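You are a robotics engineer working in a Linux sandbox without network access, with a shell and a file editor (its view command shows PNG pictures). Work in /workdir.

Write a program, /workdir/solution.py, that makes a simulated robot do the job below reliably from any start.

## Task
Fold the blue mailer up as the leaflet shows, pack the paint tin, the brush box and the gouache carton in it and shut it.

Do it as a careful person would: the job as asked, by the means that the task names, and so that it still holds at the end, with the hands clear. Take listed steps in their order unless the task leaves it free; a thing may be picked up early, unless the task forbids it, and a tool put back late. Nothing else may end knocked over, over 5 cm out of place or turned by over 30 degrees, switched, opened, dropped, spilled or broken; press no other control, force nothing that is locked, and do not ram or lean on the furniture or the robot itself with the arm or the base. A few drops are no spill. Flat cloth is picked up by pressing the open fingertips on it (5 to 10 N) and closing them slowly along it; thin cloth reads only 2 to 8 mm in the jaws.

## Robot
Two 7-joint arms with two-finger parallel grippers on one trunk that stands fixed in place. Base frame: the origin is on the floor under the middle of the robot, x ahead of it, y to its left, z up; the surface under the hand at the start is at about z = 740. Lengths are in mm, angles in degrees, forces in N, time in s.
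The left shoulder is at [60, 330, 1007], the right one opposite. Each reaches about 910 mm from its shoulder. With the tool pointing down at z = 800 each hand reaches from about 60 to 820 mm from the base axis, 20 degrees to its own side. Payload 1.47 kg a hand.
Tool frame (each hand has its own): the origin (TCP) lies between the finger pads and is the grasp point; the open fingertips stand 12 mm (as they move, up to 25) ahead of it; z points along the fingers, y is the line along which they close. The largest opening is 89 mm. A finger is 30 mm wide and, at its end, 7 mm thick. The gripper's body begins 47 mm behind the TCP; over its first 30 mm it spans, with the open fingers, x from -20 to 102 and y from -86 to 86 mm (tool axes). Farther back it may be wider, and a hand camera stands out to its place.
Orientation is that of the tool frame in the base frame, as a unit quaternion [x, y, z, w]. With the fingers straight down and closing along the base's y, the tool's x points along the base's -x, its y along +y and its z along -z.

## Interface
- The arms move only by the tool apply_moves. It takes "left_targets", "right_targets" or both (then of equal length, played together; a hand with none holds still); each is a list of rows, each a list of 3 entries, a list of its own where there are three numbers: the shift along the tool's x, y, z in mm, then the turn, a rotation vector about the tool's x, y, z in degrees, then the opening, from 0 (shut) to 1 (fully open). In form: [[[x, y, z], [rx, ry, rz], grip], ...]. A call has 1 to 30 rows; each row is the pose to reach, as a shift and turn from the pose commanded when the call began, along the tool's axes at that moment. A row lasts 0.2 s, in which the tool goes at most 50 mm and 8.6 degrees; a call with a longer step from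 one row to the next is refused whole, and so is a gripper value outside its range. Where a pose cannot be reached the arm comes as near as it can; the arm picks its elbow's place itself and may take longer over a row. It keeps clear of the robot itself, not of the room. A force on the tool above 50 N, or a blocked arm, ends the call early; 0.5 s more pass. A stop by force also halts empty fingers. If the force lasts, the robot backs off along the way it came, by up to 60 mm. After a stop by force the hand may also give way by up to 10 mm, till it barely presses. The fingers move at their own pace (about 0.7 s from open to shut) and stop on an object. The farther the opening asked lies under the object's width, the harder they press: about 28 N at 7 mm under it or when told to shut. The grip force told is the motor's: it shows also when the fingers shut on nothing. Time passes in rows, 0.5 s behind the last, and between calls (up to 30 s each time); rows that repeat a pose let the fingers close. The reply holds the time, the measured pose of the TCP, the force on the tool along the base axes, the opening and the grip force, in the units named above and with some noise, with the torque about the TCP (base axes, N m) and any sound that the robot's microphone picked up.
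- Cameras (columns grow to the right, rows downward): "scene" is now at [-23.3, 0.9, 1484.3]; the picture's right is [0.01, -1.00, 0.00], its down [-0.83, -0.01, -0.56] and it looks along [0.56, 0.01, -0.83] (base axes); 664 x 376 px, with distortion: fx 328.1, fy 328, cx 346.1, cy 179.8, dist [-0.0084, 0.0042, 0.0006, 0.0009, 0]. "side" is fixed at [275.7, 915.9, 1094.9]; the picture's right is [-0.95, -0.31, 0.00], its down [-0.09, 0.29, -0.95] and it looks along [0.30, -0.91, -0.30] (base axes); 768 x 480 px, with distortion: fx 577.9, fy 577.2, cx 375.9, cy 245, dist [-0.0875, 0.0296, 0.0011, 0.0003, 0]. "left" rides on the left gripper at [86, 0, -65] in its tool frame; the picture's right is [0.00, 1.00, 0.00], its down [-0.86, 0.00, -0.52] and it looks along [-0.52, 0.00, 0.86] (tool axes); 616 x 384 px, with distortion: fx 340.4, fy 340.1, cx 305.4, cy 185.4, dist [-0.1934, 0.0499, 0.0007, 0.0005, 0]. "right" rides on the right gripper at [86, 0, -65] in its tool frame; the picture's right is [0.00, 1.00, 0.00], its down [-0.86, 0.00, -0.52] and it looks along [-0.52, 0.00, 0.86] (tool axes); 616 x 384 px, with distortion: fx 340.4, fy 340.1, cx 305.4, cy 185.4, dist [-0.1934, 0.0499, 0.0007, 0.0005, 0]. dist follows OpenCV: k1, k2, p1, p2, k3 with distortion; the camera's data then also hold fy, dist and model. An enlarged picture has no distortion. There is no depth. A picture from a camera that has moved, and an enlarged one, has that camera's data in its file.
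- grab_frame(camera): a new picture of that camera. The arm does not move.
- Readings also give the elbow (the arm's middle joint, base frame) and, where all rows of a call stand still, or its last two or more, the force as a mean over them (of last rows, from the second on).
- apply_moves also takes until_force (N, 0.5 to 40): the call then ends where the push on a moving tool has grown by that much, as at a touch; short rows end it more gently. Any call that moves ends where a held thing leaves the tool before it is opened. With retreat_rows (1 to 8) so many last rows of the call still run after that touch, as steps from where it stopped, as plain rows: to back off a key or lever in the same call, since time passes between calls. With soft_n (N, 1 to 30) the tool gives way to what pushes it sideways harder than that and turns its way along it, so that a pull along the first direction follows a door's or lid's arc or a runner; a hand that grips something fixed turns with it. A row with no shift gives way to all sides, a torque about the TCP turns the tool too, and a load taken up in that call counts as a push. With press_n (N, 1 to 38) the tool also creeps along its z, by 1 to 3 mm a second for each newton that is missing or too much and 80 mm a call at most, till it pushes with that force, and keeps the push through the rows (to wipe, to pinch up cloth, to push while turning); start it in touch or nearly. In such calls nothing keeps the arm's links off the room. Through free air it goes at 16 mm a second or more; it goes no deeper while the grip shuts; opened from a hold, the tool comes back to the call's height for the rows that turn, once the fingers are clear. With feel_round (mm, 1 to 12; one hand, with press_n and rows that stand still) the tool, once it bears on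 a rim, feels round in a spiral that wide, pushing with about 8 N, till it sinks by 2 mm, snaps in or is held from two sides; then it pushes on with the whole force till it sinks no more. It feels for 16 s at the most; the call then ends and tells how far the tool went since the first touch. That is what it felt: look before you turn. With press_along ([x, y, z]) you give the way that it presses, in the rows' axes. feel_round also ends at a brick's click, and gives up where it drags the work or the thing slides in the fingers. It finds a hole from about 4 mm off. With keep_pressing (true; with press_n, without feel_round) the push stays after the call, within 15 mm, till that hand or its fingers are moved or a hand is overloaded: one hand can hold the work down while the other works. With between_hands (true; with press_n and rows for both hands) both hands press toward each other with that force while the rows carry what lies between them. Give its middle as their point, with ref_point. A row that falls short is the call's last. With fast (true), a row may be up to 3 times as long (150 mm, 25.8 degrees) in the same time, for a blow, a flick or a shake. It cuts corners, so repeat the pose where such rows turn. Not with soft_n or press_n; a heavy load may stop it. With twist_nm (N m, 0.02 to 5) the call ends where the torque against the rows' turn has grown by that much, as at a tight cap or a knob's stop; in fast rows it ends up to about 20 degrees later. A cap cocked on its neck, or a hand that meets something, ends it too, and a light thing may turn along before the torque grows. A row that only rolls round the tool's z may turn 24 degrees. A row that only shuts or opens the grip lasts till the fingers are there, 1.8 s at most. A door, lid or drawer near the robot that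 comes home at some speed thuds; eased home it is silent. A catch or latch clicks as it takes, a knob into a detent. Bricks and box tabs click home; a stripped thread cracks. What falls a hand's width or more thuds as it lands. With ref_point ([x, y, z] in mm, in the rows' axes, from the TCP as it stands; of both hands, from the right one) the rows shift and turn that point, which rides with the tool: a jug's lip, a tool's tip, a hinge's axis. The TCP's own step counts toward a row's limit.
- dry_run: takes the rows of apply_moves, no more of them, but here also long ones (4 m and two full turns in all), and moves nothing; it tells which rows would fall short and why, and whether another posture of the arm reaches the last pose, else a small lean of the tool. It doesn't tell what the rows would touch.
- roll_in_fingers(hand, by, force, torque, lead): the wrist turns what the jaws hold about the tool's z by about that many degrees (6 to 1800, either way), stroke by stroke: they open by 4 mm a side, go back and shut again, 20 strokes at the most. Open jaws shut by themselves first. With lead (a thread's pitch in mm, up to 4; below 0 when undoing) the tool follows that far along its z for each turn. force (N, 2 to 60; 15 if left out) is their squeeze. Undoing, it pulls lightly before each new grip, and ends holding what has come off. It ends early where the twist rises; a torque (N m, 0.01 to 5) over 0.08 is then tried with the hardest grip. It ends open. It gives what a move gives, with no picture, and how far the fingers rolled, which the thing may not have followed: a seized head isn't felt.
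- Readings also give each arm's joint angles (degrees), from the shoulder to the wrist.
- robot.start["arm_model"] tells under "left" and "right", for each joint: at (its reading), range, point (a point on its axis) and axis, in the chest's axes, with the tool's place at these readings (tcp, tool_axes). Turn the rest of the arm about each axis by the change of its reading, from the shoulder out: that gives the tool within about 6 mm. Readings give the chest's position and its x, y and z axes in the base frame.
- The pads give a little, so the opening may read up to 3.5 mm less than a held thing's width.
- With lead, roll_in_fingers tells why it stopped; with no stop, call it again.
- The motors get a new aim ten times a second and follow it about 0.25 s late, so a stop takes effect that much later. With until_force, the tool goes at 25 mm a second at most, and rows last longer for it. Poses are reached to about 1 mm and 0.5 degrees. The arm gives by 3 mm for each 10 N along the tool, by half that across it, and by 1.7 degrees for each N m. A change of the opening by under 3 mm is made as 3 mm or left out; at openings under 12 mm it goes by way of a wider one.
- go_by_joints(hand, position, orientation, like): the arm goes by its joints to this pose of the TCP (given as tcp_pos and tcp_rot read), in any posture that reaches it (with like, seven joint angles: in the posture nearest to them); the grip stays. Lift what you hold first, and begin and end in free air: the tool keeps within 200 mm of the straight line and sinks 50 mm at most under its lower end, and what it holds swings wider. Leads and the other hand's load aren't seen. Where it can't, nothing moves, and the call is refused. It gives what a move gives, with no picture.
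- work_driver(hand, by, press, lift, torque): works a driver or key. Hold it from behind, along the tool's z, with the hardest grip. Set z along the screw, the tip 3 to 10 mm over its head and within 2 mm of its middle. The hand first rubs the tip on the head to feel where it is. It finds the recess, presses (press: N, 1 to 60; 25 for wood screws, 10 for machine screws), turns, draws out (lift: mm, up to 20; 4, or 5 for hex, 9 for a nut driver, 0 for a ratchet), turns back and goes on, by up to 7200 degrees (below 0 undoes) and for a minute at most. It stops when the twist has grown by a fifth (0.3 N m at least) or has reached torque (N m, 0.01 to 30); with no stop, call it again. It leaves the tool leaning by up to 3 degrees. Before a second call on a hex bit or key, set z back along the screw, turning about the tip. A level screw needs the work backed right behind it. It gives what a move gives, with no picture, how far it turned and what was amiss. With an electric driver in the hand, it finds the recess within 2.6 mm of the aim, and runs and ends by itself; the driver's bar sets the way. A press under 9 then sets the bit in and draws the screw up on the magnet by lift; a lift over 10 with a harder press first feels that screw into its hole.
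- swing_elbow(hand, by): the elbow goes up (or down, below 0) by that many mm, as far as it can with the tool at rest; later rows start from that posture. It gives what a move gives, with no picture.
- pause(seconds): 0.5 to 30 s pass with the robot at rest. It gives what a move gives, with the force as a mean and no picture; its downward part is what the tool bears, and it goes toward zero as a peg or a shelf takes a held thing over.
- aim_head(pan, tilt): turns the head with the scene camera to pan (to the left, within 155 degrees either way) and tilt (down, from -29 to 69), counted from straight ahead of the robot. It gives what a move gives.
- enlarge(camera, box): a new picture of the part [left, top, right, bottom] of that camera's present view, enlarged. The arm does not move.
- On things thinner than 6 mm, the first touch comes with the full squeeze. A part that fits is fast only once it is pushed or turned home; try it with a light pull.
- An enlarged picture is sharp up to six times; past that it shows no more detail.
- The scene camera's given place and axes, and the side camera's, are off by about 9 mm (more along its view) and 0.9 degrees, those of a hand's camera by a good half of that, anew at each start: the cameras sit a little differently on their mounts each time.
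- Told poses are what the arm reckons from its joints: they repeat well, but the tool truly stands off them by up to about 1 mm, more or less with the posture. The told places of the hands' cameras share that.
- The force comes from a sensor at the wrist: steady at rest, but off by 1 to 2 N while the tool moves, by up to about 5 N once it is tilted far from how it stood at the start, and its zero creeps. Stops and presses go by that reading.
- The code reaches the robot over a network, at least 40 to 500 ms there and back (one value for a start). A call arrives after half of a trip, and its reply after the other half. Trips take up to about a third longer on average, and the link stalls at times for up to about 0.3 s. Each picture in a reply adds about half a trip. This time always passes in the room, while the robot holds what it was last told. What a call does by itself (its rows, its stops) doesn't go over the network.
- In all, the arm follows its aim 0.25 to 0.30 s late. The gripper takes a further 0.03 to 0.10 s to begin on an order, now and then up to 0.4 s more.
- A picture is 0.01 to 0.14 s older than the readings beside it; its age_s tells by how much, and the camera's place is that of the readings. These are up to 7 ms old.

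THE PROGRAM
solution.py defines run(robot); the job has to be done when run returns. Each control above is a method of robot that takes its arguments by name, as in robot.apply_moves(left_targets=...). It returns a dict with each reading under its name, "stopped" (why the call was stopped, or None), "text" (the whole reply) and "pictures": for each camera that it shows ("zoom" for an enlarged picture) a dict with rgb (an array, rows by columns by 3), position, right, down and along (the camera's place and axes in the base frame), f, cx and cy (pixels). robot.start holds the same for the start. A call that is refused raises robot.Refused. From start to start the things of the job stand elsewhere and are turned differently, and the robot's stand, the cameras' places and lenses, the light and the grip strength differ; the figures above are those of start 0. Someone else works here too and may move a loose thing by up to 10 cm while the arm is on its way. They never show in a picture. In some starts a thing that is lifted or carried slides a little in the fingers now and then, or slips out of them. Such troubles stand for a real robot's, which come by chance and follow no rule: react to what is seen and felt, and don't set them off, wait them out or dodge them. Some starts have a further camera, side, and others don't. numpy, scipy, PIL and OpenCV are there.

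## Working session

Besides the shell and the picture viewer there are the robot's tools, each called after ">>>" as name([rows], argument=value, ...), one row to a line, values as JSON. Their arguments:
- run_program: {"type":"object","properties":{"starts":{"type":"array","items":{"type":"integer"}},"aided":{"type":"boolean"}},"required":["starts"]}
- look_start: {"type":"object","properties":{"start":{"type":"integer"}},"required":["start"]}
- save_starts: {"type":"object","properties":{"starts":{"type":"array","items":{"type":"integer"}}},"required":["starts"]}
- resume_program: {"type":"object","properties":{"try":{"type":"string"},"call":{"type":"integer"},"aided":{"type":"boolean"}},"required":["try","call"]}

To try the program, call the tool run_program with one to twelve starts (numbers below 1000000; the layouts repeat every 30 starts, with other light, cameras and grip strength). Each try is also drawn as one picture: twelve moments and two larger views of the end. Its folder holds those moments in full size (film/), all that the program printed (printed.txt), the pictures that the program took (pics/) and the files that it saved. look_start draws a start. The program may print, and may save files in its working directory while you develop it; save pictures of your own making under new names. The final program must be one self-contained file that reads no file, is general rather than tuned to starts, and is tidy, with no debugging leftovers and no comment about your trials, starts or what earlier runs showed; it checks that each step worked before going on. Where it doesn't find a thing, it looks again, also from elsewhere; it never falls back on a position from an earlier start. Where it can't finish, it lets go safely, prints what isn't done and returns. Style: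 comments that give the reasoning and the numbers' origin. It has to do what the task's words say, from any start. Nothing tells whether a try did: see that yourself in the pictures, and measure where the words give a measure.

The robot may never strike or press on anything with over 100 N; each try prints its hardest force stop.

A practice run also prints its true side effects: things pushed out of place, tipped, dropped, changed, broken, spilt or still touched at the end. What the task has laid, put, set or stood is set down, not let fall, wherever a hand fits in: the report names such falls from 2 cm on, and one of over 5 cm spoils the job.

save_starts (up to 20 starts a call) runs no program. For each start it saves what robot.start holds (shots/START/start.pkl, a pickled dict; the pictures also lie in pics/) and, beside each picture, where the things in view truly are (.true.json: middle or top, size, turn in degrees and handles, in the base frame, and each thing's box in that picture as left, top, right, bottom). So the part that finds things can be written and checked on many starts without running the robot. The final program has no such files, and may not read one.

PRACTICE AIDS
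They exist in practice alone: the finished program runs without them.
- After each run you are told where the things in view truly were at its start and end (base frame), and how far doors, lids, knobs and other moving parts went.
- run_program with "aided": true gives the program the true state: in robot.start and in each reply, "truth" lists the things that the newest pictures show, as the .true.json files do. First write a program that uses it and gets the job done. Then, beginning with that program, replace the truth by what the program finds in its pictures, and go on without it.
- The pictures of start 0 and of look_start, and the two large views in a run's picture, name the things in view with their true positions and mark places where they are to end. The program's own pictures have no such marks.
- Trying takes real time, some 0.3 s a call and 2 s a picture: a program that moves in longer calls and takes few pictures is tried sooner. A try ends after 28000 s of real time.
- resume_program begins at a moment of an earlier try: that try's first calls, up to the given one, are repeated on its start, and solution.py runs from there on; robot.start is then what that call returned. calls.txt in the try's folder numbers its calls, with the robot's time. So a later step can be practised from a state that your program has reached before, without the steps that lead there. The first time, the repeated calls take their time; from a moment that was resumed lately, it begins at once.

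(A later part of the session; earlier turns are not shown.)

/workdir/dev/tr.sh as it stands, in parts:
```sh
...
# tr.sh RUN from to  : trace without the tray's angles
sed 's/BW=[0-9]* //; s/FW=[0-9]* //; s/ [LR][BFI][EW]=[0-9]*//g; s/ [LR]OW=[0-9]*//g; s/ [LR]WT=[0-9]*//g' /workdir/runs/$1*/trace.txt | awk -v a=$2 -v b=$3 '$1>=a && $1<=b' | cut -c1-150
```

>>> run_program(starts=[3,4,2,23], aided=true)

```text
start 3: the program ran to its end; ended at 555 s after 290 calls; force stops 0; side effects: none; picture: runs/076_start3/film.png
truly, at the start (base frame, mm): blue mailer middle [581.0, 255.0, 741.0], turned -71.0 degrees; paint tin middle [638.0, -282.0, 757.0], turned 142.0 degrees; blue mailer inside top [585.0, 256.0, 743.0], turned -71.0 degrees; brush box middle [686.0, -221.0, 757.0], turned 142.0 degrees; gouache carton middle [727.0, -168.0, 757.0], turned 142.0 degrees; blue mailer front wall middle [491.0, 224.0, 741.0], turned to 0.0 degrees (shut 90.0, open 0.0); blue mailer left front ear middle [451.0, 345.0, 741.0], turned to -0.0 degrees (shut 90.0, open 0.0); blue mailer right front ear middle [533.0, 103.0, 741.0], turned to -0.0 degrees (shut 90.0, open 0.0); blue mailer left outer wall middle [537.0, 385.0, 741.0], turned to 0.0 degrees (shut 90.0, open 0.0); goods board middle [681.0, -227.0, 744.0], turned 142.0 degrees; blue mailer left wall top middle [525.0, 421.0, 741.0], turned to 0.0 degrees (shut 90.0, open 0.0); blue mailer right outer wall middle [626.0, 124.0, 741.0], turned to 0.0 degrees (shut 90.0, open 0.0); blue mailer left inner wall middle [512.0, 456.0, 741.0], turned to 0.0 degrees (shut 90.0, open 0.0); blue mailer right inner wall middle [650.0, 53.0, 741.0], turned to 0.0 degrees (shut 90.0, open 0.0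); blue mailer right wall top middle [638.0, 88.0, 741.0], turned to 0.0 degrees (shut 90.0, open 0.0); blue mailer back wall middle [672.0, 286.0, 741.0], turned to -0.0 degrees (shut 90.0, open 0.0)
truly, at the end (base frame, mm): blue mailer middle [456.0, 147.0, 741.0], turned -84.0 degrees; paint tin middle [458.0, 145.0, 751.0], turned 95.0 degrees; blue mailer inside top [460.0, 148.0, 743.0], turned -84.0 degrees; brush box middle [459.0, 146.0, 767.0], turned 95.0 degrees; gouache carton middle [459.0, 146.0, 783.0], turned 96.0 degrees; blue mailer left lid wing middle [557.0, 276.0, 845.0], turned to -1.7 degrees (shut 90.0, open 0.0); blue mailer left wall top middle [446.0, 247.0, 811.0], turned to 89.3 degrees (shut 90.0, open 0.0); blue mailer left outer wall middle [446.0, 250.0, 776.0], turned to 89.6 degrees (shut 90.0, open 0.0); blue mailer left front ear middle [413.0, 244.0, 775.0], turned to 89.5 degrees (shut 90.0, open 0.0); blue mailer left inner wall middle [447.0, 243.0, 777.0], turned to 90.1 degrees (shut 90.0, open 0.0); blue mailer left back ear middle [481.0, 250.0, 775.0], turned to 89.5 degrees (shut 90.0, open 0.0); goods board middle [681.0, -227.0, 744.0], turned 142.0 degrees; blue mailer lid middle [567.0, 158.0, 845.0], turned to -54.0 degrees (shut 90.0, open 0.0); blue mailer front wall middle [395.0, 141.0, 776.0], turned to 89.9 degrees (shut 90.0, open 0.0); blue mailer tuck flap middle [642.0, 166.0, 896.0], turned to -1.3 degrees (shut 90.0, open 0.0); blue mailer right wall top middle [466.0, 48.0, 811.0], turned to 79.9 degrees (shut 90.0, open 0.0)
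truly, parts that move: blue mailer front wall turns from 90 (shut) to 0 (open) degrees: 0 at the start, 0 to 103.1 on the way, 89.9 at the end; blue mailer left front ear turns from 90 (shut) to 0 (open) degrees: -0 at the start, -0 to 137 on the way, 89.5 at the end; blue mailer right front ear turns from 90 (shut) to 0 (open) degrees: -0 at the start, -0 to 138 on the way, 89.6 at the end; blue mailer left outer wall turns from 90 (shut) to 0 (open) degrees: 0 at the start, 0 to 90 on the way, 89.6 at the end; blue mailer left wall top turns from 90 (shut) to 0 (open) degrees: 0 at the start, 0 to 98.1 on the way, 89.3 at the end; blue mailer right outer wall turns from 90 (shut) to 0 (open) degrees: 0 at the start, 0 to 90.3 on the way, 89.7 at the end; blue mailer left inner wall turns from 90 (shut) to 0 (open) degrees: 0 at the start, 0 to 109.8 on the way, 90.1 at the end; blue mailer right inner wall turns from 90 (shut) to 0 (open) degrees: 0 at the start, 0 to 112.4 on the way, 99.4 at the end
   WALL 2 -13
   at call 261 BW=89 FW=90 LBE=90 LFE=90 LIW=90 LLW=-2 LOW=90 LWT=89 RBE=90 RFE=90 RIW=99 RLW=-2 ROW=90 RWT=80 lid=-54
Trouble in packing the gouache carton: the gouache carton is not where it seemed to be.
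   at call 288 BW=89 FW=90 LBE=90 LFE=90 LIW=90 LLW=-2 LOW=90 LWT=89 RBE=90 RFE=90 RIW=99 RLW=-2 ROW=90 RWT=80 lid=-54
Trouble in folding the tuck flap: the right arm cannot reach there.
   at call 289 BW=89 FW=90 LBE=90 LFE=90 LIW=90 LLW=-2 LOW=90 LWT=89 RBE=90 RFE=90 RIW=99 RLW=-2 ROW=90 RWT=80 lid=-54
Trouble in folding the tuck flap: the right arm cannot reach there.
   at call 290 BW=89 FW=90 LBE=90 LFE=90 LIW=90 LLW=-2 LOW=90 LWT=89 RBE=90 RFE=90 RIW=99 RLW=-2 ROW=90 RWT=80 lid=-54
Trouble in folding the tuck flap: the right arm cannot reach there.
Not done: folding the tuck flap, folding the lid's wings, shutting the lid.
BW=89 FW=90 LBE=90 LFE=90 LIW=90 LLW=-2 LOW=90 LWT=89 RBE=90 RFE=90 RIW=99 RLW=-2 ROW=90 RWT=80 lid=-54

start 4: the program ran to its end; ended at 386 s after 152 calls; force stops 0; side effects: none; picture: runs/076_start4/film.png
truly, at the start (base frame, mm): blue mailer middle [595.0, 258.0, 741.0], turned -88.0 degrees; paint tin middle [517.0, -137.0, 757.0], turned 2.0 degrees; blue mailer inside top [599.0, 258.0, 743.0], turned -88.0 degrees; brush box middle [520.0, -215.0, 757.0], turned 2.0 degrees; gouache carton middle [523.0, -282.0, 757.0], turned 2.0 degrees; blue mailer front wall middle [499.0, 255.0, 741.0], turned to 0.0 degrees (shut 90.0, open 0.0); blue mailer right front ear middle [505.0, 127.0, 741.0], turned to -0.0 degrees (shut 90.0, open 0.0); goods board middle [520.0, -207.0, 744.0], turned 2.0 degrees; blue mailer right outer wall middle [600.0, 120.0, 741.0], turned to 0.0 degrees (shut 90.0, open 0.0); blue mailer right wall top middle [601.0, 82.0, 741.0], turned to 0.0 degrees (shut 90.0, open 0.0); blue mailer left front ear middle [496.0, 382.0, 741.0], turned to -0.0 degrees (shut 90.0, open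 0.0); blue mailer right inner wall middle [602.0, 45.0, 741.0], turned to 0.0 degrees (shut 90.0, open 0.0); blue mailer left outer wall middle [591.0, 396.0, 741.0], turned to 0.0 degrees (shut 90.0, open 0.0); blue mailer right back ear middle [694.0, 133.0, 741.0], turned to 0.0 degrees (shut 90.0, open 0.0); blue mailer back wall middle [691.0, 261.0, 741.0], turned to -0.0 degrees (shut 90.0, open 0.0); blue mailer left wall top middle [590.0, 434.0, 741.0], turned to 0.0 degrees (shut 90.0, open 0.0)
truly, at the end (base frame, mm): blue mailer middle [581.0, 272.0, 741.0], turned -112.0 degrees; paint tin middle [517.0, -137.0, 757.0], turned 2.0 degrees; blue mailer inside top [585.0, 270.0, 743.0], turned -112.0 degrees; brush box middle [520.0, -215.0, 757.0], turned 2.0 degrees; gouache carton middle [523.0, -282.0, 757.0], turned 2.0 degrees; blue mailer left front ear middle [569.0, 389.0, 784.0], turned to 80.1 degrees (shut 90.0, open 0.0); goods board middle [520.0, -207.0, 744.0], turned 2.0 degrees; blue mailer front wall middle [508.0, 301.0, 771.0], turned to 59.5 degrees (shut 90.0, open 0.0); blue mailer left outer wall middle [633.0, 400.0, 742.0], turned to 0.1 degrees (shut 90.0, open 0.0); blue mailer left wall top middle [647.0, 435.0, 742.0], turned to -0.0 degrees (shut 90.0, open 0.0); blue mailer left back ear middle [658.0, 354.0, 779.0], turned to 80.3 degrees (shut 90.0, open 0.0); blue mailer left inner wall middle [661.0, 469.0, 742.0], turned to -0.0 degrees (shut 90.0, open 0.0); blue mailer right front ear middle [492.0, 195.0, 784.0], turned to 81.0 degrees (shut 90.0, open 0.0); blue mailer left lid wing middle [722.0, 342.0, 861.0], turned to -0.4 degrees (shut 90.0, open 0.0); blue mailer lid middle [677.0, 233.0, 861.0], turned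 to -21.2 degrees (shut 90.0, open 0.0); blue mailer back wall middle [644.0, 247.0, 776.0], turned to 80.6 degrees (shut 90.0, open 0.0)
truly, parts that move: blue mailer front wall turns from 90 (shut) to 0 (open) degrees: 0 at the start, 0 to 102.5 on the way, 59.5 at the end; blue mailer right front ear turns from 90 (shut) to 0 (open) degrees: -0 at the start, -0.1 to 139 on the way, 81 at the end; blue mailer right outer wall turns from 90 (shut) to 0 (open) degrees: 0 at the start, 0 to 1.4 on the way, 0 at the end; blue mailer right wall top turns from 90 (shut) to 0 (open) degrees: 0 at the start, 0 to 0 on the way, -0 at the end; blue mailer left front ear turns from 90 (shut) to 0 (open) degrees: -0 at the start, -0 to 137 on the way, 80.1 at the end; blue mailer right inner wall turns from 90 (shut) to 0 (open) degrees: 0 at the start, 0 to 0 on the way, -0 at the end; blue mailer left outer wall turns from 90 (shut) to 0 (open) degrees: 0 at the start, 0 to 0.8 on the way, 0.1 at the end; blue mailer right back ear turns from 90 (shut) to 0 (open) degrees: 0 at the start, -31.7 to 137.6 on the way, 80.5 at the end
   WALL 2 -17
   at call 120 BW=84 FW=88 LBE=80 LFE=80 RBE=81 RFE=81 lid=-21
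Trouble in locking the right side wall: the right arm cannot reach there.
   at call 134 BW=81 FW=88 LBE=80 LFE=80 RBE=81 RFE=81 lid=-21
Trouble in locking the right side wall: the right arm cannot reach there.
   at call 148 BW=80 FW=88 LBE=80 LFE=80 RBE=80 RFE=81 lid=-21
Trouble in locking the right side wall: the right arm cannot reach there.
Not done: locking the right side wall, locking the left side wall, opening the lid wide, measuring the tray, packing the paint tin, packing the brush box, packing the gouache carton, folding the tuck flap, folding the lid's wings, shutting the lid.
BW=81 FW=60 LBE=80 LFE=80 RBE=80 RFE=81 lid=-21

start 2: the program ran to its end; ended at 860 s after 350 calls; force stops 0; side effects: none; picture: runs/076_start2/film.png
truly, at the start (base frame, mm): blue mailer middle [402.0, 117.0, 741.0], turned -103.0 degrees; paint tin middle [336.0, -410.0, 757.0], turned 132.0 degrees; blue mailer inside top [406.0, 116.0, 743.0], turned -103.0 degrees; brush box middle [394.0, -358.0, 757.0], turned 132.0 degrees; gouache carton middle [445.0, -313.0, 757.0], turned 132.0 degrees; blue mailer right outer wall middle [372.0, -18.0, 741.0], turned to 0.0 degrees (shut 90.0, open 0.0); blue mailer front wall middle [308.0, 138.0, 741.0], turned to 0.0 degrees (shut 90.0, open 0.0); blue mailer back wall middle [496.0, 96.0, 741.0], turned to -0.0 degrees (shut 90.0, open 0.0); blue mailer right front ear middle [282.0, 13.0, 741.0], turned to -0.0 degrees (shut 90.0, open 0.0); blue mailer right wall top middle [364.0, -55.0, 741.0], turned to 0.0 degrees (shut 90.0, open 0.0); blue mailer right back ear middle [466.0, -28.0, 741.0], turned to 0.0 degrees (shut 90.0, open 0.0); goods board middle [389.0, -363.0, 744.0], turned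 132.0 degrees; blue mailer right inner wall middle [355.0, -91.0, 741.0], turned to 0.0 degrees (shut 90.0, open 0.0); blue mailer left outer wall middle [432.0, 252.0, 741.0], turned to 0.0 degrees (shut 90.0, open 0.0); blue mailer left front ear middle [337.0, 262.0, 741.0], turned to -0.0 degrees (shut 90.0, open 0.0); blue mailer left back ear middle [522.0, 221.0, 741.0], turned to 0.0 degrees (shut 90.0, open 0.0)
truly, at the end (base frame, mm): blue mailer middle [443.0, 132.0, 741.0], turned -91.0 degrees; paint tin middle [442.0, 132.0, 751.0], turned 89.0 degrees; blue mailer inside top [447.0, 132.0, 743.0], turned -91.0 degrees; brush box middle [443.0, 135.0, 767.0], turned 89.0 degrees; gouache carton middle [443.0, 134.0, 783.0], turned 89.0 degrees; goods board middle [389.0, -363.0, 744.0], turned 132.0 degrees; blue mailer left wall top middle [444.0, 232.0, 811.0], turned to 88.2 degrees (shut 90.0, open 0.0); blue mailer left front ear middle [410.0, 233.0, 775.0], turned to 89.5 degrees (shut 90.0, open 0.0); blue mailer left outer wall middle [444.0, 236.0, 776.0], turned to 89.6 degrees (shut 90.0, open 0.0); blue mailer left lid wing middle [445.0, 224.0, 782.0], turned to 90.3 degrees (shut 90.0, open 0.0); blue mailer left inner wall middle [444.0, 229.0, 777.0], turned to 91.2 degrees (shut 90.0, open 0.0); blue mailer left back ear middle [478.0, 232.0, 774.0], turned to 89.6 degrees (shut 90.0, open 0.0); blue mailer right wall top middle [441.0, 32.0, 811.0], turned to 77.9 degrees (shut 90.0, open 0.0); blue mailer lid middle [443.0, 132.0, 808.0], turned to 91.1 degrees (shut 90.0, open 0.0); yellow painting smock middle [689.0, 682.0, 772.0], its own corners (two of the hem, then the upper outer ends) [[684.0, 761.0, 741.0], [693.0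, 689.0, 741.0], [591.0, 633.0, 741.0], [766.0, 737.0, 741.0]], the middle of its top edge [667.0, 599.0, 745.0], 20% lying open; blue mailer right outer wall middle [441.0, 29.0, 776.0], turned to 89.7 degrees (shut 90.0, open 0.0)
truly, parts that move: blue mailer right outer wall turns from 90 (shut) to 0 (open) degrees: 0 at the start, 0 to 90.3 on the way, 89.7 at the end; blue mailer front wall turns from 90 (shut) to 0 (open) degrees: 0 at the start, 0 to 103.1 on the way, 89.3 at the end; blue mailer back wall turns from 90 (shut) to 0 (open) degrees: -0 at the start, -0 to 101.1 on the way, 91.1 at the end; blue mailer right front ear turns from 90 (shut) to 0 (open) degrees: -0 at the start, -0.2 to 137.5 on the way, 89.6 at the end; blue mailer right wall top turns from 90 (shut) to 0 (open) degrees: 0 at the start, 0 to 80 on the way, 77.9 at the end; blue mailer right back ear turns from 90 (shut) to 0 (open) degrees: 0 at the start, -24.2 to 138.3 on the way, 89.6 at the end; blue mailer right inner wall turns from 90 (shut) to 0 (open) degrees: 0 at the start, 0 to 110.7 on the way, 101.4 at the end; blue mailer left outer wall turns from 90 (shut) to 0 (open) degrees: 0 at the start, 0 to 90.3 on the way, 89.6 at the end
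   WALL 2 -158
The mailer is folded, packed and shut.
BW=91 FW=89 LBE=90 LFE=90 LIW=91 LLW=90 LOW=90 LWT=88 RBE=90 RFE=90 RIW=101 RLW=89 ROW=90 RWT=78 TF=88 lid=91

start 23: the program ran to its end; ended at 102 s after 71 calls; force stops 0; side effects: none; picture: runs/076_start23/film.png
truly, at the start (base frame, mm): blue mailer middle [345.0, 241.0, 741.0], turned -103.0 degrees; paint tin middle [371.0, -191.0, 757.0], turned 69.0 degrees; blue mailer inside top [349.0, 240.0, 743.0], turned -103.0 degrees; brush box middle [443.0, -220.0, 757.0], turned 69.0 degrees; gouache carton middle [506.0, -244.0, 757.0], turned 69.0 degrees; blue mailer lid middle [531.0, 197.0, 741.0], turned to 0.0 degrees (shut 90.0, open 0.0); blue mailer back wall middle [439.0, 219.0, 741.0], turned to -0.0 degrees (shut 90.0, open 0.0); blue mailer tuck flap middle [619.0, 176.0, 741.0], turned to -0.0 degrees (shut 90.0, open 0.0); blue mailer left lid wing middle [558.0, 312.0, 741.0], turned to 0.0 degrees (shut 90.0, open 0.0); blue mailer right lid wing middle [504.0, 82.0, 741.0], turned to 0.0 degrees (shut 90.0, open 0.0); blue mailer left back ear middle [467.0, 343.0, 741.0], turned to 0.0 degrees (shut 90.0, open 0.0); blue mailer right back ear middle [408.0, 95.0, 741.0], turned to 0.0 degrees (shut 90.0, open 0.0); blue mailer left outer wall middle [377.0, 376.0, 741.0], turned to 0.0 degrees (shut 90.0, open 0.0); blue mailer right outer wall middle [313.0, 107.0, 741.0], turned to 0.0 degrees (shut 90.0, open 0.0); blue mailer left wall top middle [386.0, 412.0, 741.0], turned to 0.0 degrees (shut 90.0, open 0.0); blue mailer right wall top middle [305.0, 70.0, 741.0], turned to 0.0 degrees (shut 90.0, open 0.0)
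truly, at the end (base frame, mm): blue mailer middle [345.0, 241.0, 741.0], turned -103.0 degrees; paint tin middle [371.0, -191.0, 757.0], turned 69.0 degrees; blue mailer inside top [349.0, 240.0, 743.0], turned -103.0 degrees; brush box middle [443.0, -220.0, 757.0], turned 69.0 degrees; gouache carton middle [506.0, -244.0, 757.0], turned 69.0 degrees; blue mailer left inner wall middle [395.0, 449.0, 741.0], turned to 0.0 degrees (shut 90.0, open 0.0); blue mailer left wall top middle [386.0, 412.0, 741.0], turned to 0.0 degrees (shut 90.0, open 0.0); blue mailer left outer wall middle [377.0, 376.0, 741.0], turned to 0.0 degrees (shut 90.0, open 0.0); blue mailer left front ear middle [283.0, 387.0, 741.0], turned to -0.0 degrees (shut 90.0, open 0.0); blue mailer right inner wall middle [296.0, 34.0, 741.0], turned to 0.0 degrees (shut 90.0, open 0.0); blue mailer left back ear middle [467.0, 343.0, 741.0], turned to 0.0 degrees (shut 90.0, open 0.0); goods board middle [436.0, -217.0, 744.0], turned 69.0 degrees; blue mailer right wall top middle [305.0, 70.0, 741.0], turned to 0.0 degrees (shut 90.0, open 0.0); blue mailer right outer wall middle [313.0, 107.0, 741.0], turned to 0.0 degrees (shut 90.0, open 0.0); blue mailer right back ear middle [408.0, 95.0, 741.0], turned to 0.0 degrees (shut 90.0, open 0.0); blue mailer left lid wing middle [558.0, 312.0, 741.0], turned to 0.0 degrees (shut 90.0, open 0.0)
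truly, parts that move: blue mailer lid turns from 90 (shut) to 0 (open) degrees: 0 at the start, 0 to 0 on the way, 0 at the end; blue mailer back wall turns from 90 (shut) to 0 (open) degrees: -0 at the start, -0 to -0 on the way, -0 at the end; blue mailer tuck flap turns from 90 (shut) to 0 (open) degrees: -0 at the start, -0 to -0 on the way, -0 at the end; blue mailer left lid wing turns from 90 (shut) to 0 (open) degrees: 0 at the start, 0 to 0 on the way, 0 at the end; blue mailer right lid wing turns from 90 (shut) to 0 (open) degrees: 0 at the start, 0 to 0 on the way, 0 at the end; blue mailer left back ear turns from 90 (shut) to 0 (open) degrees: 0 at the start, 0 to 0 on the way, 0 at the end; blue mailer right back ear turns from 90 (shut) to 0 (open) degrees: 0 at the start, 0 to 0 on the way, 0 at the end; blue mailer left outer wall turns from 90 (shut) to 0 (open) degrees: 0 at the start, 0 to 0 on the way, 0 at the end
 right forearm leant on something, up to 8 N
   WALL 29 -57
   REFUSED 29 go_by_joints it found no way there; nothing moved
   REFUSED 29 go_by_joints it found no way there; nothing moved
   NOTE 30 the right forearm leant on something, up to 7 N
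   REFUSED 30 go_by_joints it found no way there; nothing moved
   REFUSED 31 go_by_joints it found no way there; nothing moved
   REFUSED 32 go_by_joints it found no way there; nothing moved
   REFUSED 33 go_by_joints it found no way there; nothing moved
   REFUSED 35 go_by_joints it found no way there; nothing moved
   WALL 36 -74
   REFUSED 36 go_by_joints it found no way there; nothing moved
   at call 36 
Trouble in folding up the front wall: the right arm found no way.
   STOP 37 stopped (right hand): the arm was blocked; the commanded pose is now the measured one
   NOTE 37 the right forearm leant on something, up to 22 N
   WALL 37 -53
While letting go: stopped (right hand): the arm was blocked; the commanded pose is now the measured one
   NOTE 39 the right forearm leant on something, up to 13 N
   WALL 39 -53
   REFUSED 39 go_by_joints it found no way there; nothing moved
   REFUSED 39 go_by_joints it found no way there; nothing moved
   NOTE 40 the right forearm leant on something, up to 13 N
   REFUSED 40 go_by_joints it found no way there; nothing moved
   REFUSED 41 go_by_joints it found no way there; nothing moved
   REFUSED 42 go_by_joints it found no way there; nothing moved
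   REFUSED 43 go_by_joints it found no way there; nothing moved
   REFUSED 45 go_by_joints it found no way there; nothing moved
   WALL 46 -74
   REFUSED 46 go_by_joints it found no way there; nothing moved
   at call 46 
Trouble in folding up the front wall: the right arm found no way.
   STOP 47 stopped (right hand): the arm was blocked (forearm on something outside); the commanded pose is now the measured one
   NOTE 47 the right forearm leant on something, up to 47 N
   NOTE 47 hardest press of base, trunk or arm so far: 33 N
   WALL 47 -24
While letting go: stopped (right hand): the arm was blocked (forearm on something outside); the commanded pose is now the measured one
Not done: folding up the front wall, folding up the back wall, folding in the left ears, folding in the right ears, locking the right side wall, locking the left side wall, opening the lid wide, measuring the tray, packing the paint tin, packing the brush box, packing the gouache carton, folding the tuck flap, folding the lid's wings, shutting the lid.
```

```bash
cd /workdir; grep -n "==\|click\|STOP" runs/076_start2/log.txt | cut -c1-120; grep -n "click" runs/076_start3/log.txt
```

```text
4:== 0 finding the mailer n=17 t=31 
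11:== 1 olding up the front wall n=43 t=91 
22:== 2 folding up the back wall n=71 t=164 
27:== 3 folding in the left ears n=88 t=227 
38:== 4 olding in the right ears n=115 t=304 
41:   STOP 131 stopped in row 3 (right hand): the held thing left the tool; the commanded pose is now the measured one
42:   NOTE 131 heard: click, click
45:== 5 king the right side wall n=139 t=358 
56:   NOTE 166 heard: click, click
59:== 6 cking the left side wall n=175 t=445 
66:== 7 opening the lid wide n=189 t=480 
70:== 8 measuring the tray n=202 t=506 
81:== 9 packing the paint tin n=225 t=548 
92:== 10 packing the brush box n=248 t=592 
103:== 11 cking the gouache carton n=271 t=633 
110:== 12 folding the tuck flap n=284 t=670 
117:== 13 folding the lid's wings n=330 t=796 
122:   STOP 343 stopped in row 6 (right hand): the held thing left the tool; the commanded pose is now the measured one
125:== 14 shutting the lid n=350 t=859 
41:   NOTE 136 heard: click, click
55:   NOTE 173 heard: click, click
```

View /workdir/runs/076_start2/film.png

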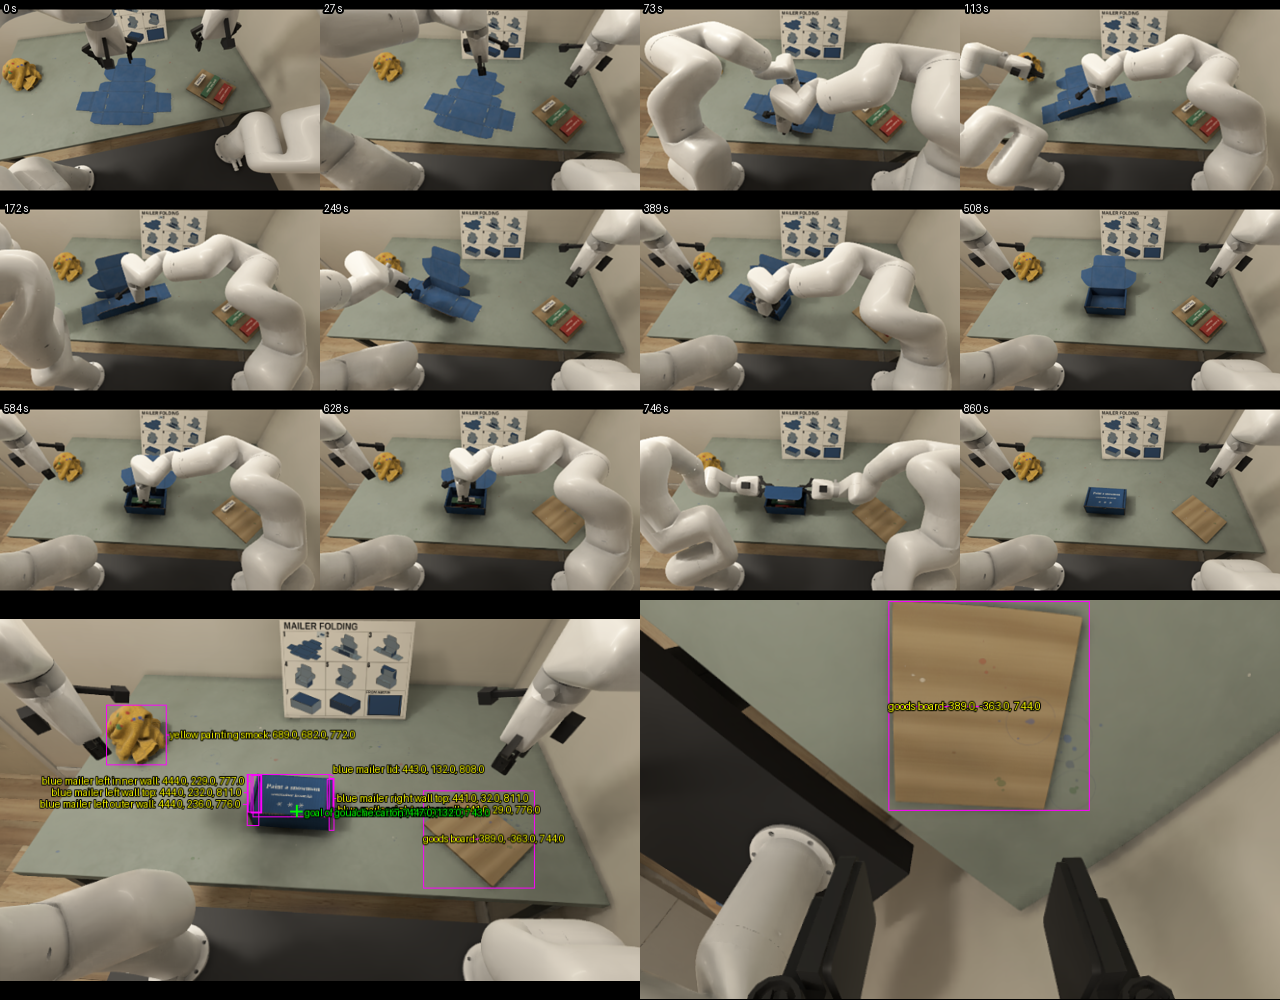

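```bash
cd /workdir; f(){ awk -v a=$2 -v b=$3 '$1>=a && $1<=b' runs/$1/trace.txt | sed 's/BW=[0-9]* //; s/FW=[0-9]* //; s/ [LR][BF]E=[0-9]*//g' | cut -c1-150; }; f 076_start2 125 137; echo; f 076_start2 162 172; echo;  f 076_start3 130 141; echo; cat runs/076_start23/log.txt | head -12 | cut -c1-150; head -20 runs/076_start23/trace.txt | cut -c1-150; sed -n 17,31p runs/076_start23/calls.txt | cut -c1-260
```

```text
125 apply 331s |l -65,-65,48 F2,0,1 g3 |r 99,-15,24 F-2,-0,-1 g18 | RIW=97 ROW=89 RWT=75 @1,-3,4 0 t1
126 apply 333s |l -65,-66,47 F2,-1,0 g3 |r 99,-35,19 F-2,2,1 g18 | RIW=99 ROW=89 RWT=74 @2,-5,3 -1 t1
127 apply 336s |l -67,-65,48 F-2,-1,0 g3 |r 100,-35,18 F3,2,1 g9 | RIW=111 ROW=90 RWT=69 @0,-4,3 0 t1
128 apply 338s |l -67,-66,47 F-3,-1,-2 g3 |r 99,-35,15 F4,1,5 g10 | RIW=110 ROW=90 RWT=70 @-0,-4,3 0 t1
129 apply 339s |l -67,-66,47 F-3,-1,-2 g3 |r 99,-35,14 F7,1,10 g10 | RIW=108 ROW=90 RWT=71 @-0,-4,3 0 t1
130 apply 341s |l -67,-66,47 F-4,-1,-2 g3 |r 98,-35,13 F7,1,14 g10 | RIW=104 ROW=90 RWT=76 @-1,-4,3 0 t1
131 apply 343s |l -67,-66,47 F-1,0,-0 g3 |r 99,-35,13 F2,1,0 g10 | RIW=100 ROW=90 RWT=80 @-1,-4,3 0 t1
132 apply 345s |l -68,-65,48 F-4,1,-0 g3 |r 98,-34,13 F11,-1,20 g9 | RIW=100 ROW=90 RWT=80 @-3,-4,4 0 t1
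133 apply 347s |l -69,-65,48 F-5,0,-0 g3 |r 97,-34,12 F15,-2,26 g9 | RIW=100 ROW=90 RWT=80 @-3,-4,4 0 t1
134 apply 349s |l -67,-65,48 F-2,-0,1 g3 |r 99,-35,14 F2,0,-2 g10 | RIW=100 ROW=90 RWT=80 @-1,-4,3 0 t1
135 apply 350s |l -67,-65,47 F-0,-0,0 g3 |r 99,-35,15 F1,0,-0 g15 | RIW=100 ROW=90 RWT=79 @-0,-4,3 0 t1
136 apply 353s |l -67,-65,47 F-0,-0,0 g3 |r 98,-34,25 F0,0,-0 g27 | RIW=100 ROW=90 RWT=79 @-1,-4,3 0 t1
137 apply 355s |l -68,-65,47 F-0,-0,1 g3 |r 149,-54,134 F1,0,0 g27 | RIW=100 ROW=90 RWT=79 @-2,-3,3 0 t1

162 apply 415s |l -98,-14,26 F0,0,3 g76 |r 70,-64,47 F-0,0,-2 g3 | LIW=41 LOW=89 LWT=98 RIW=100 ROW=90 RWT=79 @2,-2,3 -0 t1
163 apply 418s |l -95,-16,24 F7,-1,2 g23 |r 67,-64,49 F-7,0,-3 g3 | LIW=74 LOW=89 LWT=90 RIW=100 ROW=90 RWT=79 @-2,-3,4 -0 t2
164 apply 420s |l -96,-30,23 F4,3,11 g20 |r 69,-68,46 F-5,-2,-5 g4 | LIW=90 LOW=89 LWT=79 RIW=101 ROW=90 RWT=79 @-1,-8,2 2 t1
165 apply 423s |l -99,-31,23 F1,4,9 g11 |r 70,-69,46 F-2,-4,-3 g3 | LIW=109 LOW=90 LWT=69 RIW=101 ROW=90 RWT=79 @1,-10,3 2 t1
166 apply 426s |l -99,-32,15 F0,3,6 g10 |r 70,-68,47 F-0,-4,-2 g3 | LIW=100 LOW=90 LWT=80 RIW=101 ROW=90 RWT=79 @1,-10,3 2 t1
167 apply 427s |l -99,-32,12 F1,0,11 g10 |r 70,-68,47 F-1,-3,-2 g3 | LIW=100 LOW=90 LWT=80 RIW=101 ROW=90 RWT=79 @0,-9,3 2 t1
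168 apply 429s |l -99,-31,11 F2,-3,18 g10 |r 70,-68,47 F-1,-3,-3 g3 | LIW=96 LOW=90 LWT=85 RIW=101 ROW=90 RWT=79 @0,-9,3 1 t1
169 apply 431s |l -99,-30,10 F2,-5,26 g10 |r 70,-68,47 F-2,-3,-3 g3 | LIW=91 LOW=90 LWT=90 RIW=101 ROW=90 RWT=79 @0,-9,3 1 t1
170 apply 432s |l -100,-33,15 F-2,4,-1 g10 |r 69,-69,49 F2,-4,1 g3 | LIW=91 LOW=90 LWT=90 RIW=101 ROW=90 RWT=79 @-0,-10,5 2 t1
171 apply 435s |l -99,-32,15 F0,-1,1 g15 |r 69,-64,48 F-0,1,-1 g3 | LIW=91 LOW=90 LWT=88 RIW=101 ROW=90 RWT=79 @2,-3,4 -0 t1
172 apply 437s |l -100,-35,25 F-0,0,1 g27 |r 70,-65,47 F0,0,-1 g3 | LIW=91 LOW=90 LWT=88 RIW=101 ROW=90 RWT=79 @2,-3,4 -0 t1

130 apply 305s |l -66,-66,48 F2,-0,0 g3 |r 99,-35,18 F-1,-0,0 g18 | RIW=104 ROW=90 RWT=68 @2,-4,3 -0 t2
131 apply 309s |l -68,-66,48 F-3,-0,1 g3 |r 100,-34,18 F3,0,-0 g9 | RIW=112 ROW=90 RWT=68 @-0,-4,3 -0 t2
132 apply 310s |l -69,-66,47 F-4,1,-1 g3 |r 99,-34,16 F6,-1,6 g9 | RIW=112 ROW=90 RWT=68 @-1,-5,3 -0 t1
133 apply 312s |l -69,-67,47 F-4,1,-2 g3 |r 98,-34,15 F7,-2,10 g9 | RIW=112 ROW=90 RWT=68 @-2,-4,3 -0 t1
134 apply 313s |l -69,-67,47 F-4,1,-2 g3 |r 98,-34,15 F9,-1,15 g9 | RIW=112 ROW=90 RWT=68 @-2,-4,3 -0 t1
135 apply 314s |l -69,-67,47 F-4,1,-2 g3 |r 98,-33,12 F6,-1,16 g9 | RIW=104 ROW=90 RWT=76 @-3,-4,3 -0 t1
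136 apply 316s |l -69,-67,47 F-5,1,-2 g3 |r 97,-33,11 F11,-3,22 g10 | RIW=100 ROW=90 RWT=80 @-3,-4,3 -0 t1
137 apply 317s |l -67,-67,48 F-3,-0,0 g3 |r 100,-34,14 F3,1,-0 g9 | RIW=99 ROW=90 RWT=81 @0,-5,4 -0 t1
138 apply 318s |l -67,-66,47 F0,0,-0 g3 |r 99,-35,15 F0,0,-0 g15 | RIW=99 ROW=90 RWT=80 @1,-5,3 -0 t1
139 apply 320s |l -67,-66,47 F-0,1,-0 g3 |r 99,-35,25 F0,0,0 g27 | RIW=99 ROW=90 RWT=80 @1,-5,3 -0 t1
140 apply 322s |l -67,-66,47 F-0,1,-0 g3 |r 150,-54,134 F0,0,-0 g27 | RIW=99 ROW=90 RWT=80 @1,-5,3 -0 t1
141 go_by 324s |l -66,-66,47 F0,0,-0 g3 | LLW=-2 RIW=99 lid=-18 @1,-5,3 -0 t1

   WALL 2 -14
   fit 5 s0.90 c1122 (353,232,-103) e(8,-9,0)
   fit 17 s1.00 c1152 (347,241,-103) e(2,0,0)
== 0 finding the mailer n=17 t=28 
   fit 18 s1.00 c1153 (347,241,-103) e(2,0,0) front=1/0
   fit 18 s1.00 c1153 (347,241,-103) e(2,0,0) front=1/0
   REFUSED 19 go_by_joints it found no way there; nothing moved
   REFUSED 19 go_by_joints it found no way there; nothing moved
   REFUSED 20 go_by_joints it found no way there; nothing moved
   REFUSED 21 go_by_joints it found no way there; nothing moved
   REFUSED 22 go_by_joints it found no way there; nothing moved
   REFUSED 23 go_by_joints it found no way there; nothing moved
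7 go_by 14s |l -160,-6,251 F0,0,-0 g89 |  @-7,-10,1 -0
8 pause 16s |l -160,-6,251 F0,0,-0 g89 |  @-7,-10,1 -0
10 go_by 19s |l -14,75,270 F-0,0,0 g89 |  @-7,-10,1 -0
11 pause 20s |l -15,74,270 F-0,0,0 g89 |  @-7,-10,1 -0
13 go_by 23s |l 72,57,273 F-0,0,-0 g89 |  @-7,-10,1 -0
14 pause 25s |l 71,57,273 F-0,0,-0 g89 |  @-7,-10,1 -0
17 go_by 28s |  @-7,-10,1 -0
19 apply 34s |  @1,-2,1 -0
20 go_by 37s |r 44,-149,276 F0,0,0 g0 |  @1,-2,1 -0
21 go_by 39s |r 45,-148,276 F-0,0,-0 g0 |  @1,-2,1 -0
22 go_by 42s |  @1,-2,1 -0
23 go_by 45s |  @1,-2,1 -0
24 go_by 47s |  @1,-2,1 -0
25 go_by 50s |r 45,-148,276 F-0,0,-0 g0 |  @1,-2,1 -0
26 go_by 53s |  @1,-2,1 -0
27 go_by 55s |  @1,-2,1 -0
29 apply 58s |  @1,-2,1 -0
30 go_by 62s |r 45,-148,276 F-0,0,-0 g0 |  @1,-2,1 -0
31 go_by 63s |r 45,-148,276 F-0,0,-0 g0 |  @1,-2,1 -0
32 go_by 66s |r 77,38,86 F-0,1,-0 g0 |  @1,-2,1 -0
17 28.5 s go_by_joints
18 29.2 s enlarge
19 33.9 s apply_moves
20 37.4 s go_by_joints
21 38.7 s go_by_joints
22 42.1 s go_by_joints
23 45.2 s go_by_joints
24 46.6 s go_by_joints
25 49.9 s go_by_joints
26 52.9 s go_by_joints
27 55.0 s go_by_joints
28 55.4 s enlarge
29 58.4 s apply_moves
30 62.1 s go_by_joints
31 63.4 s go_by_joints
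```

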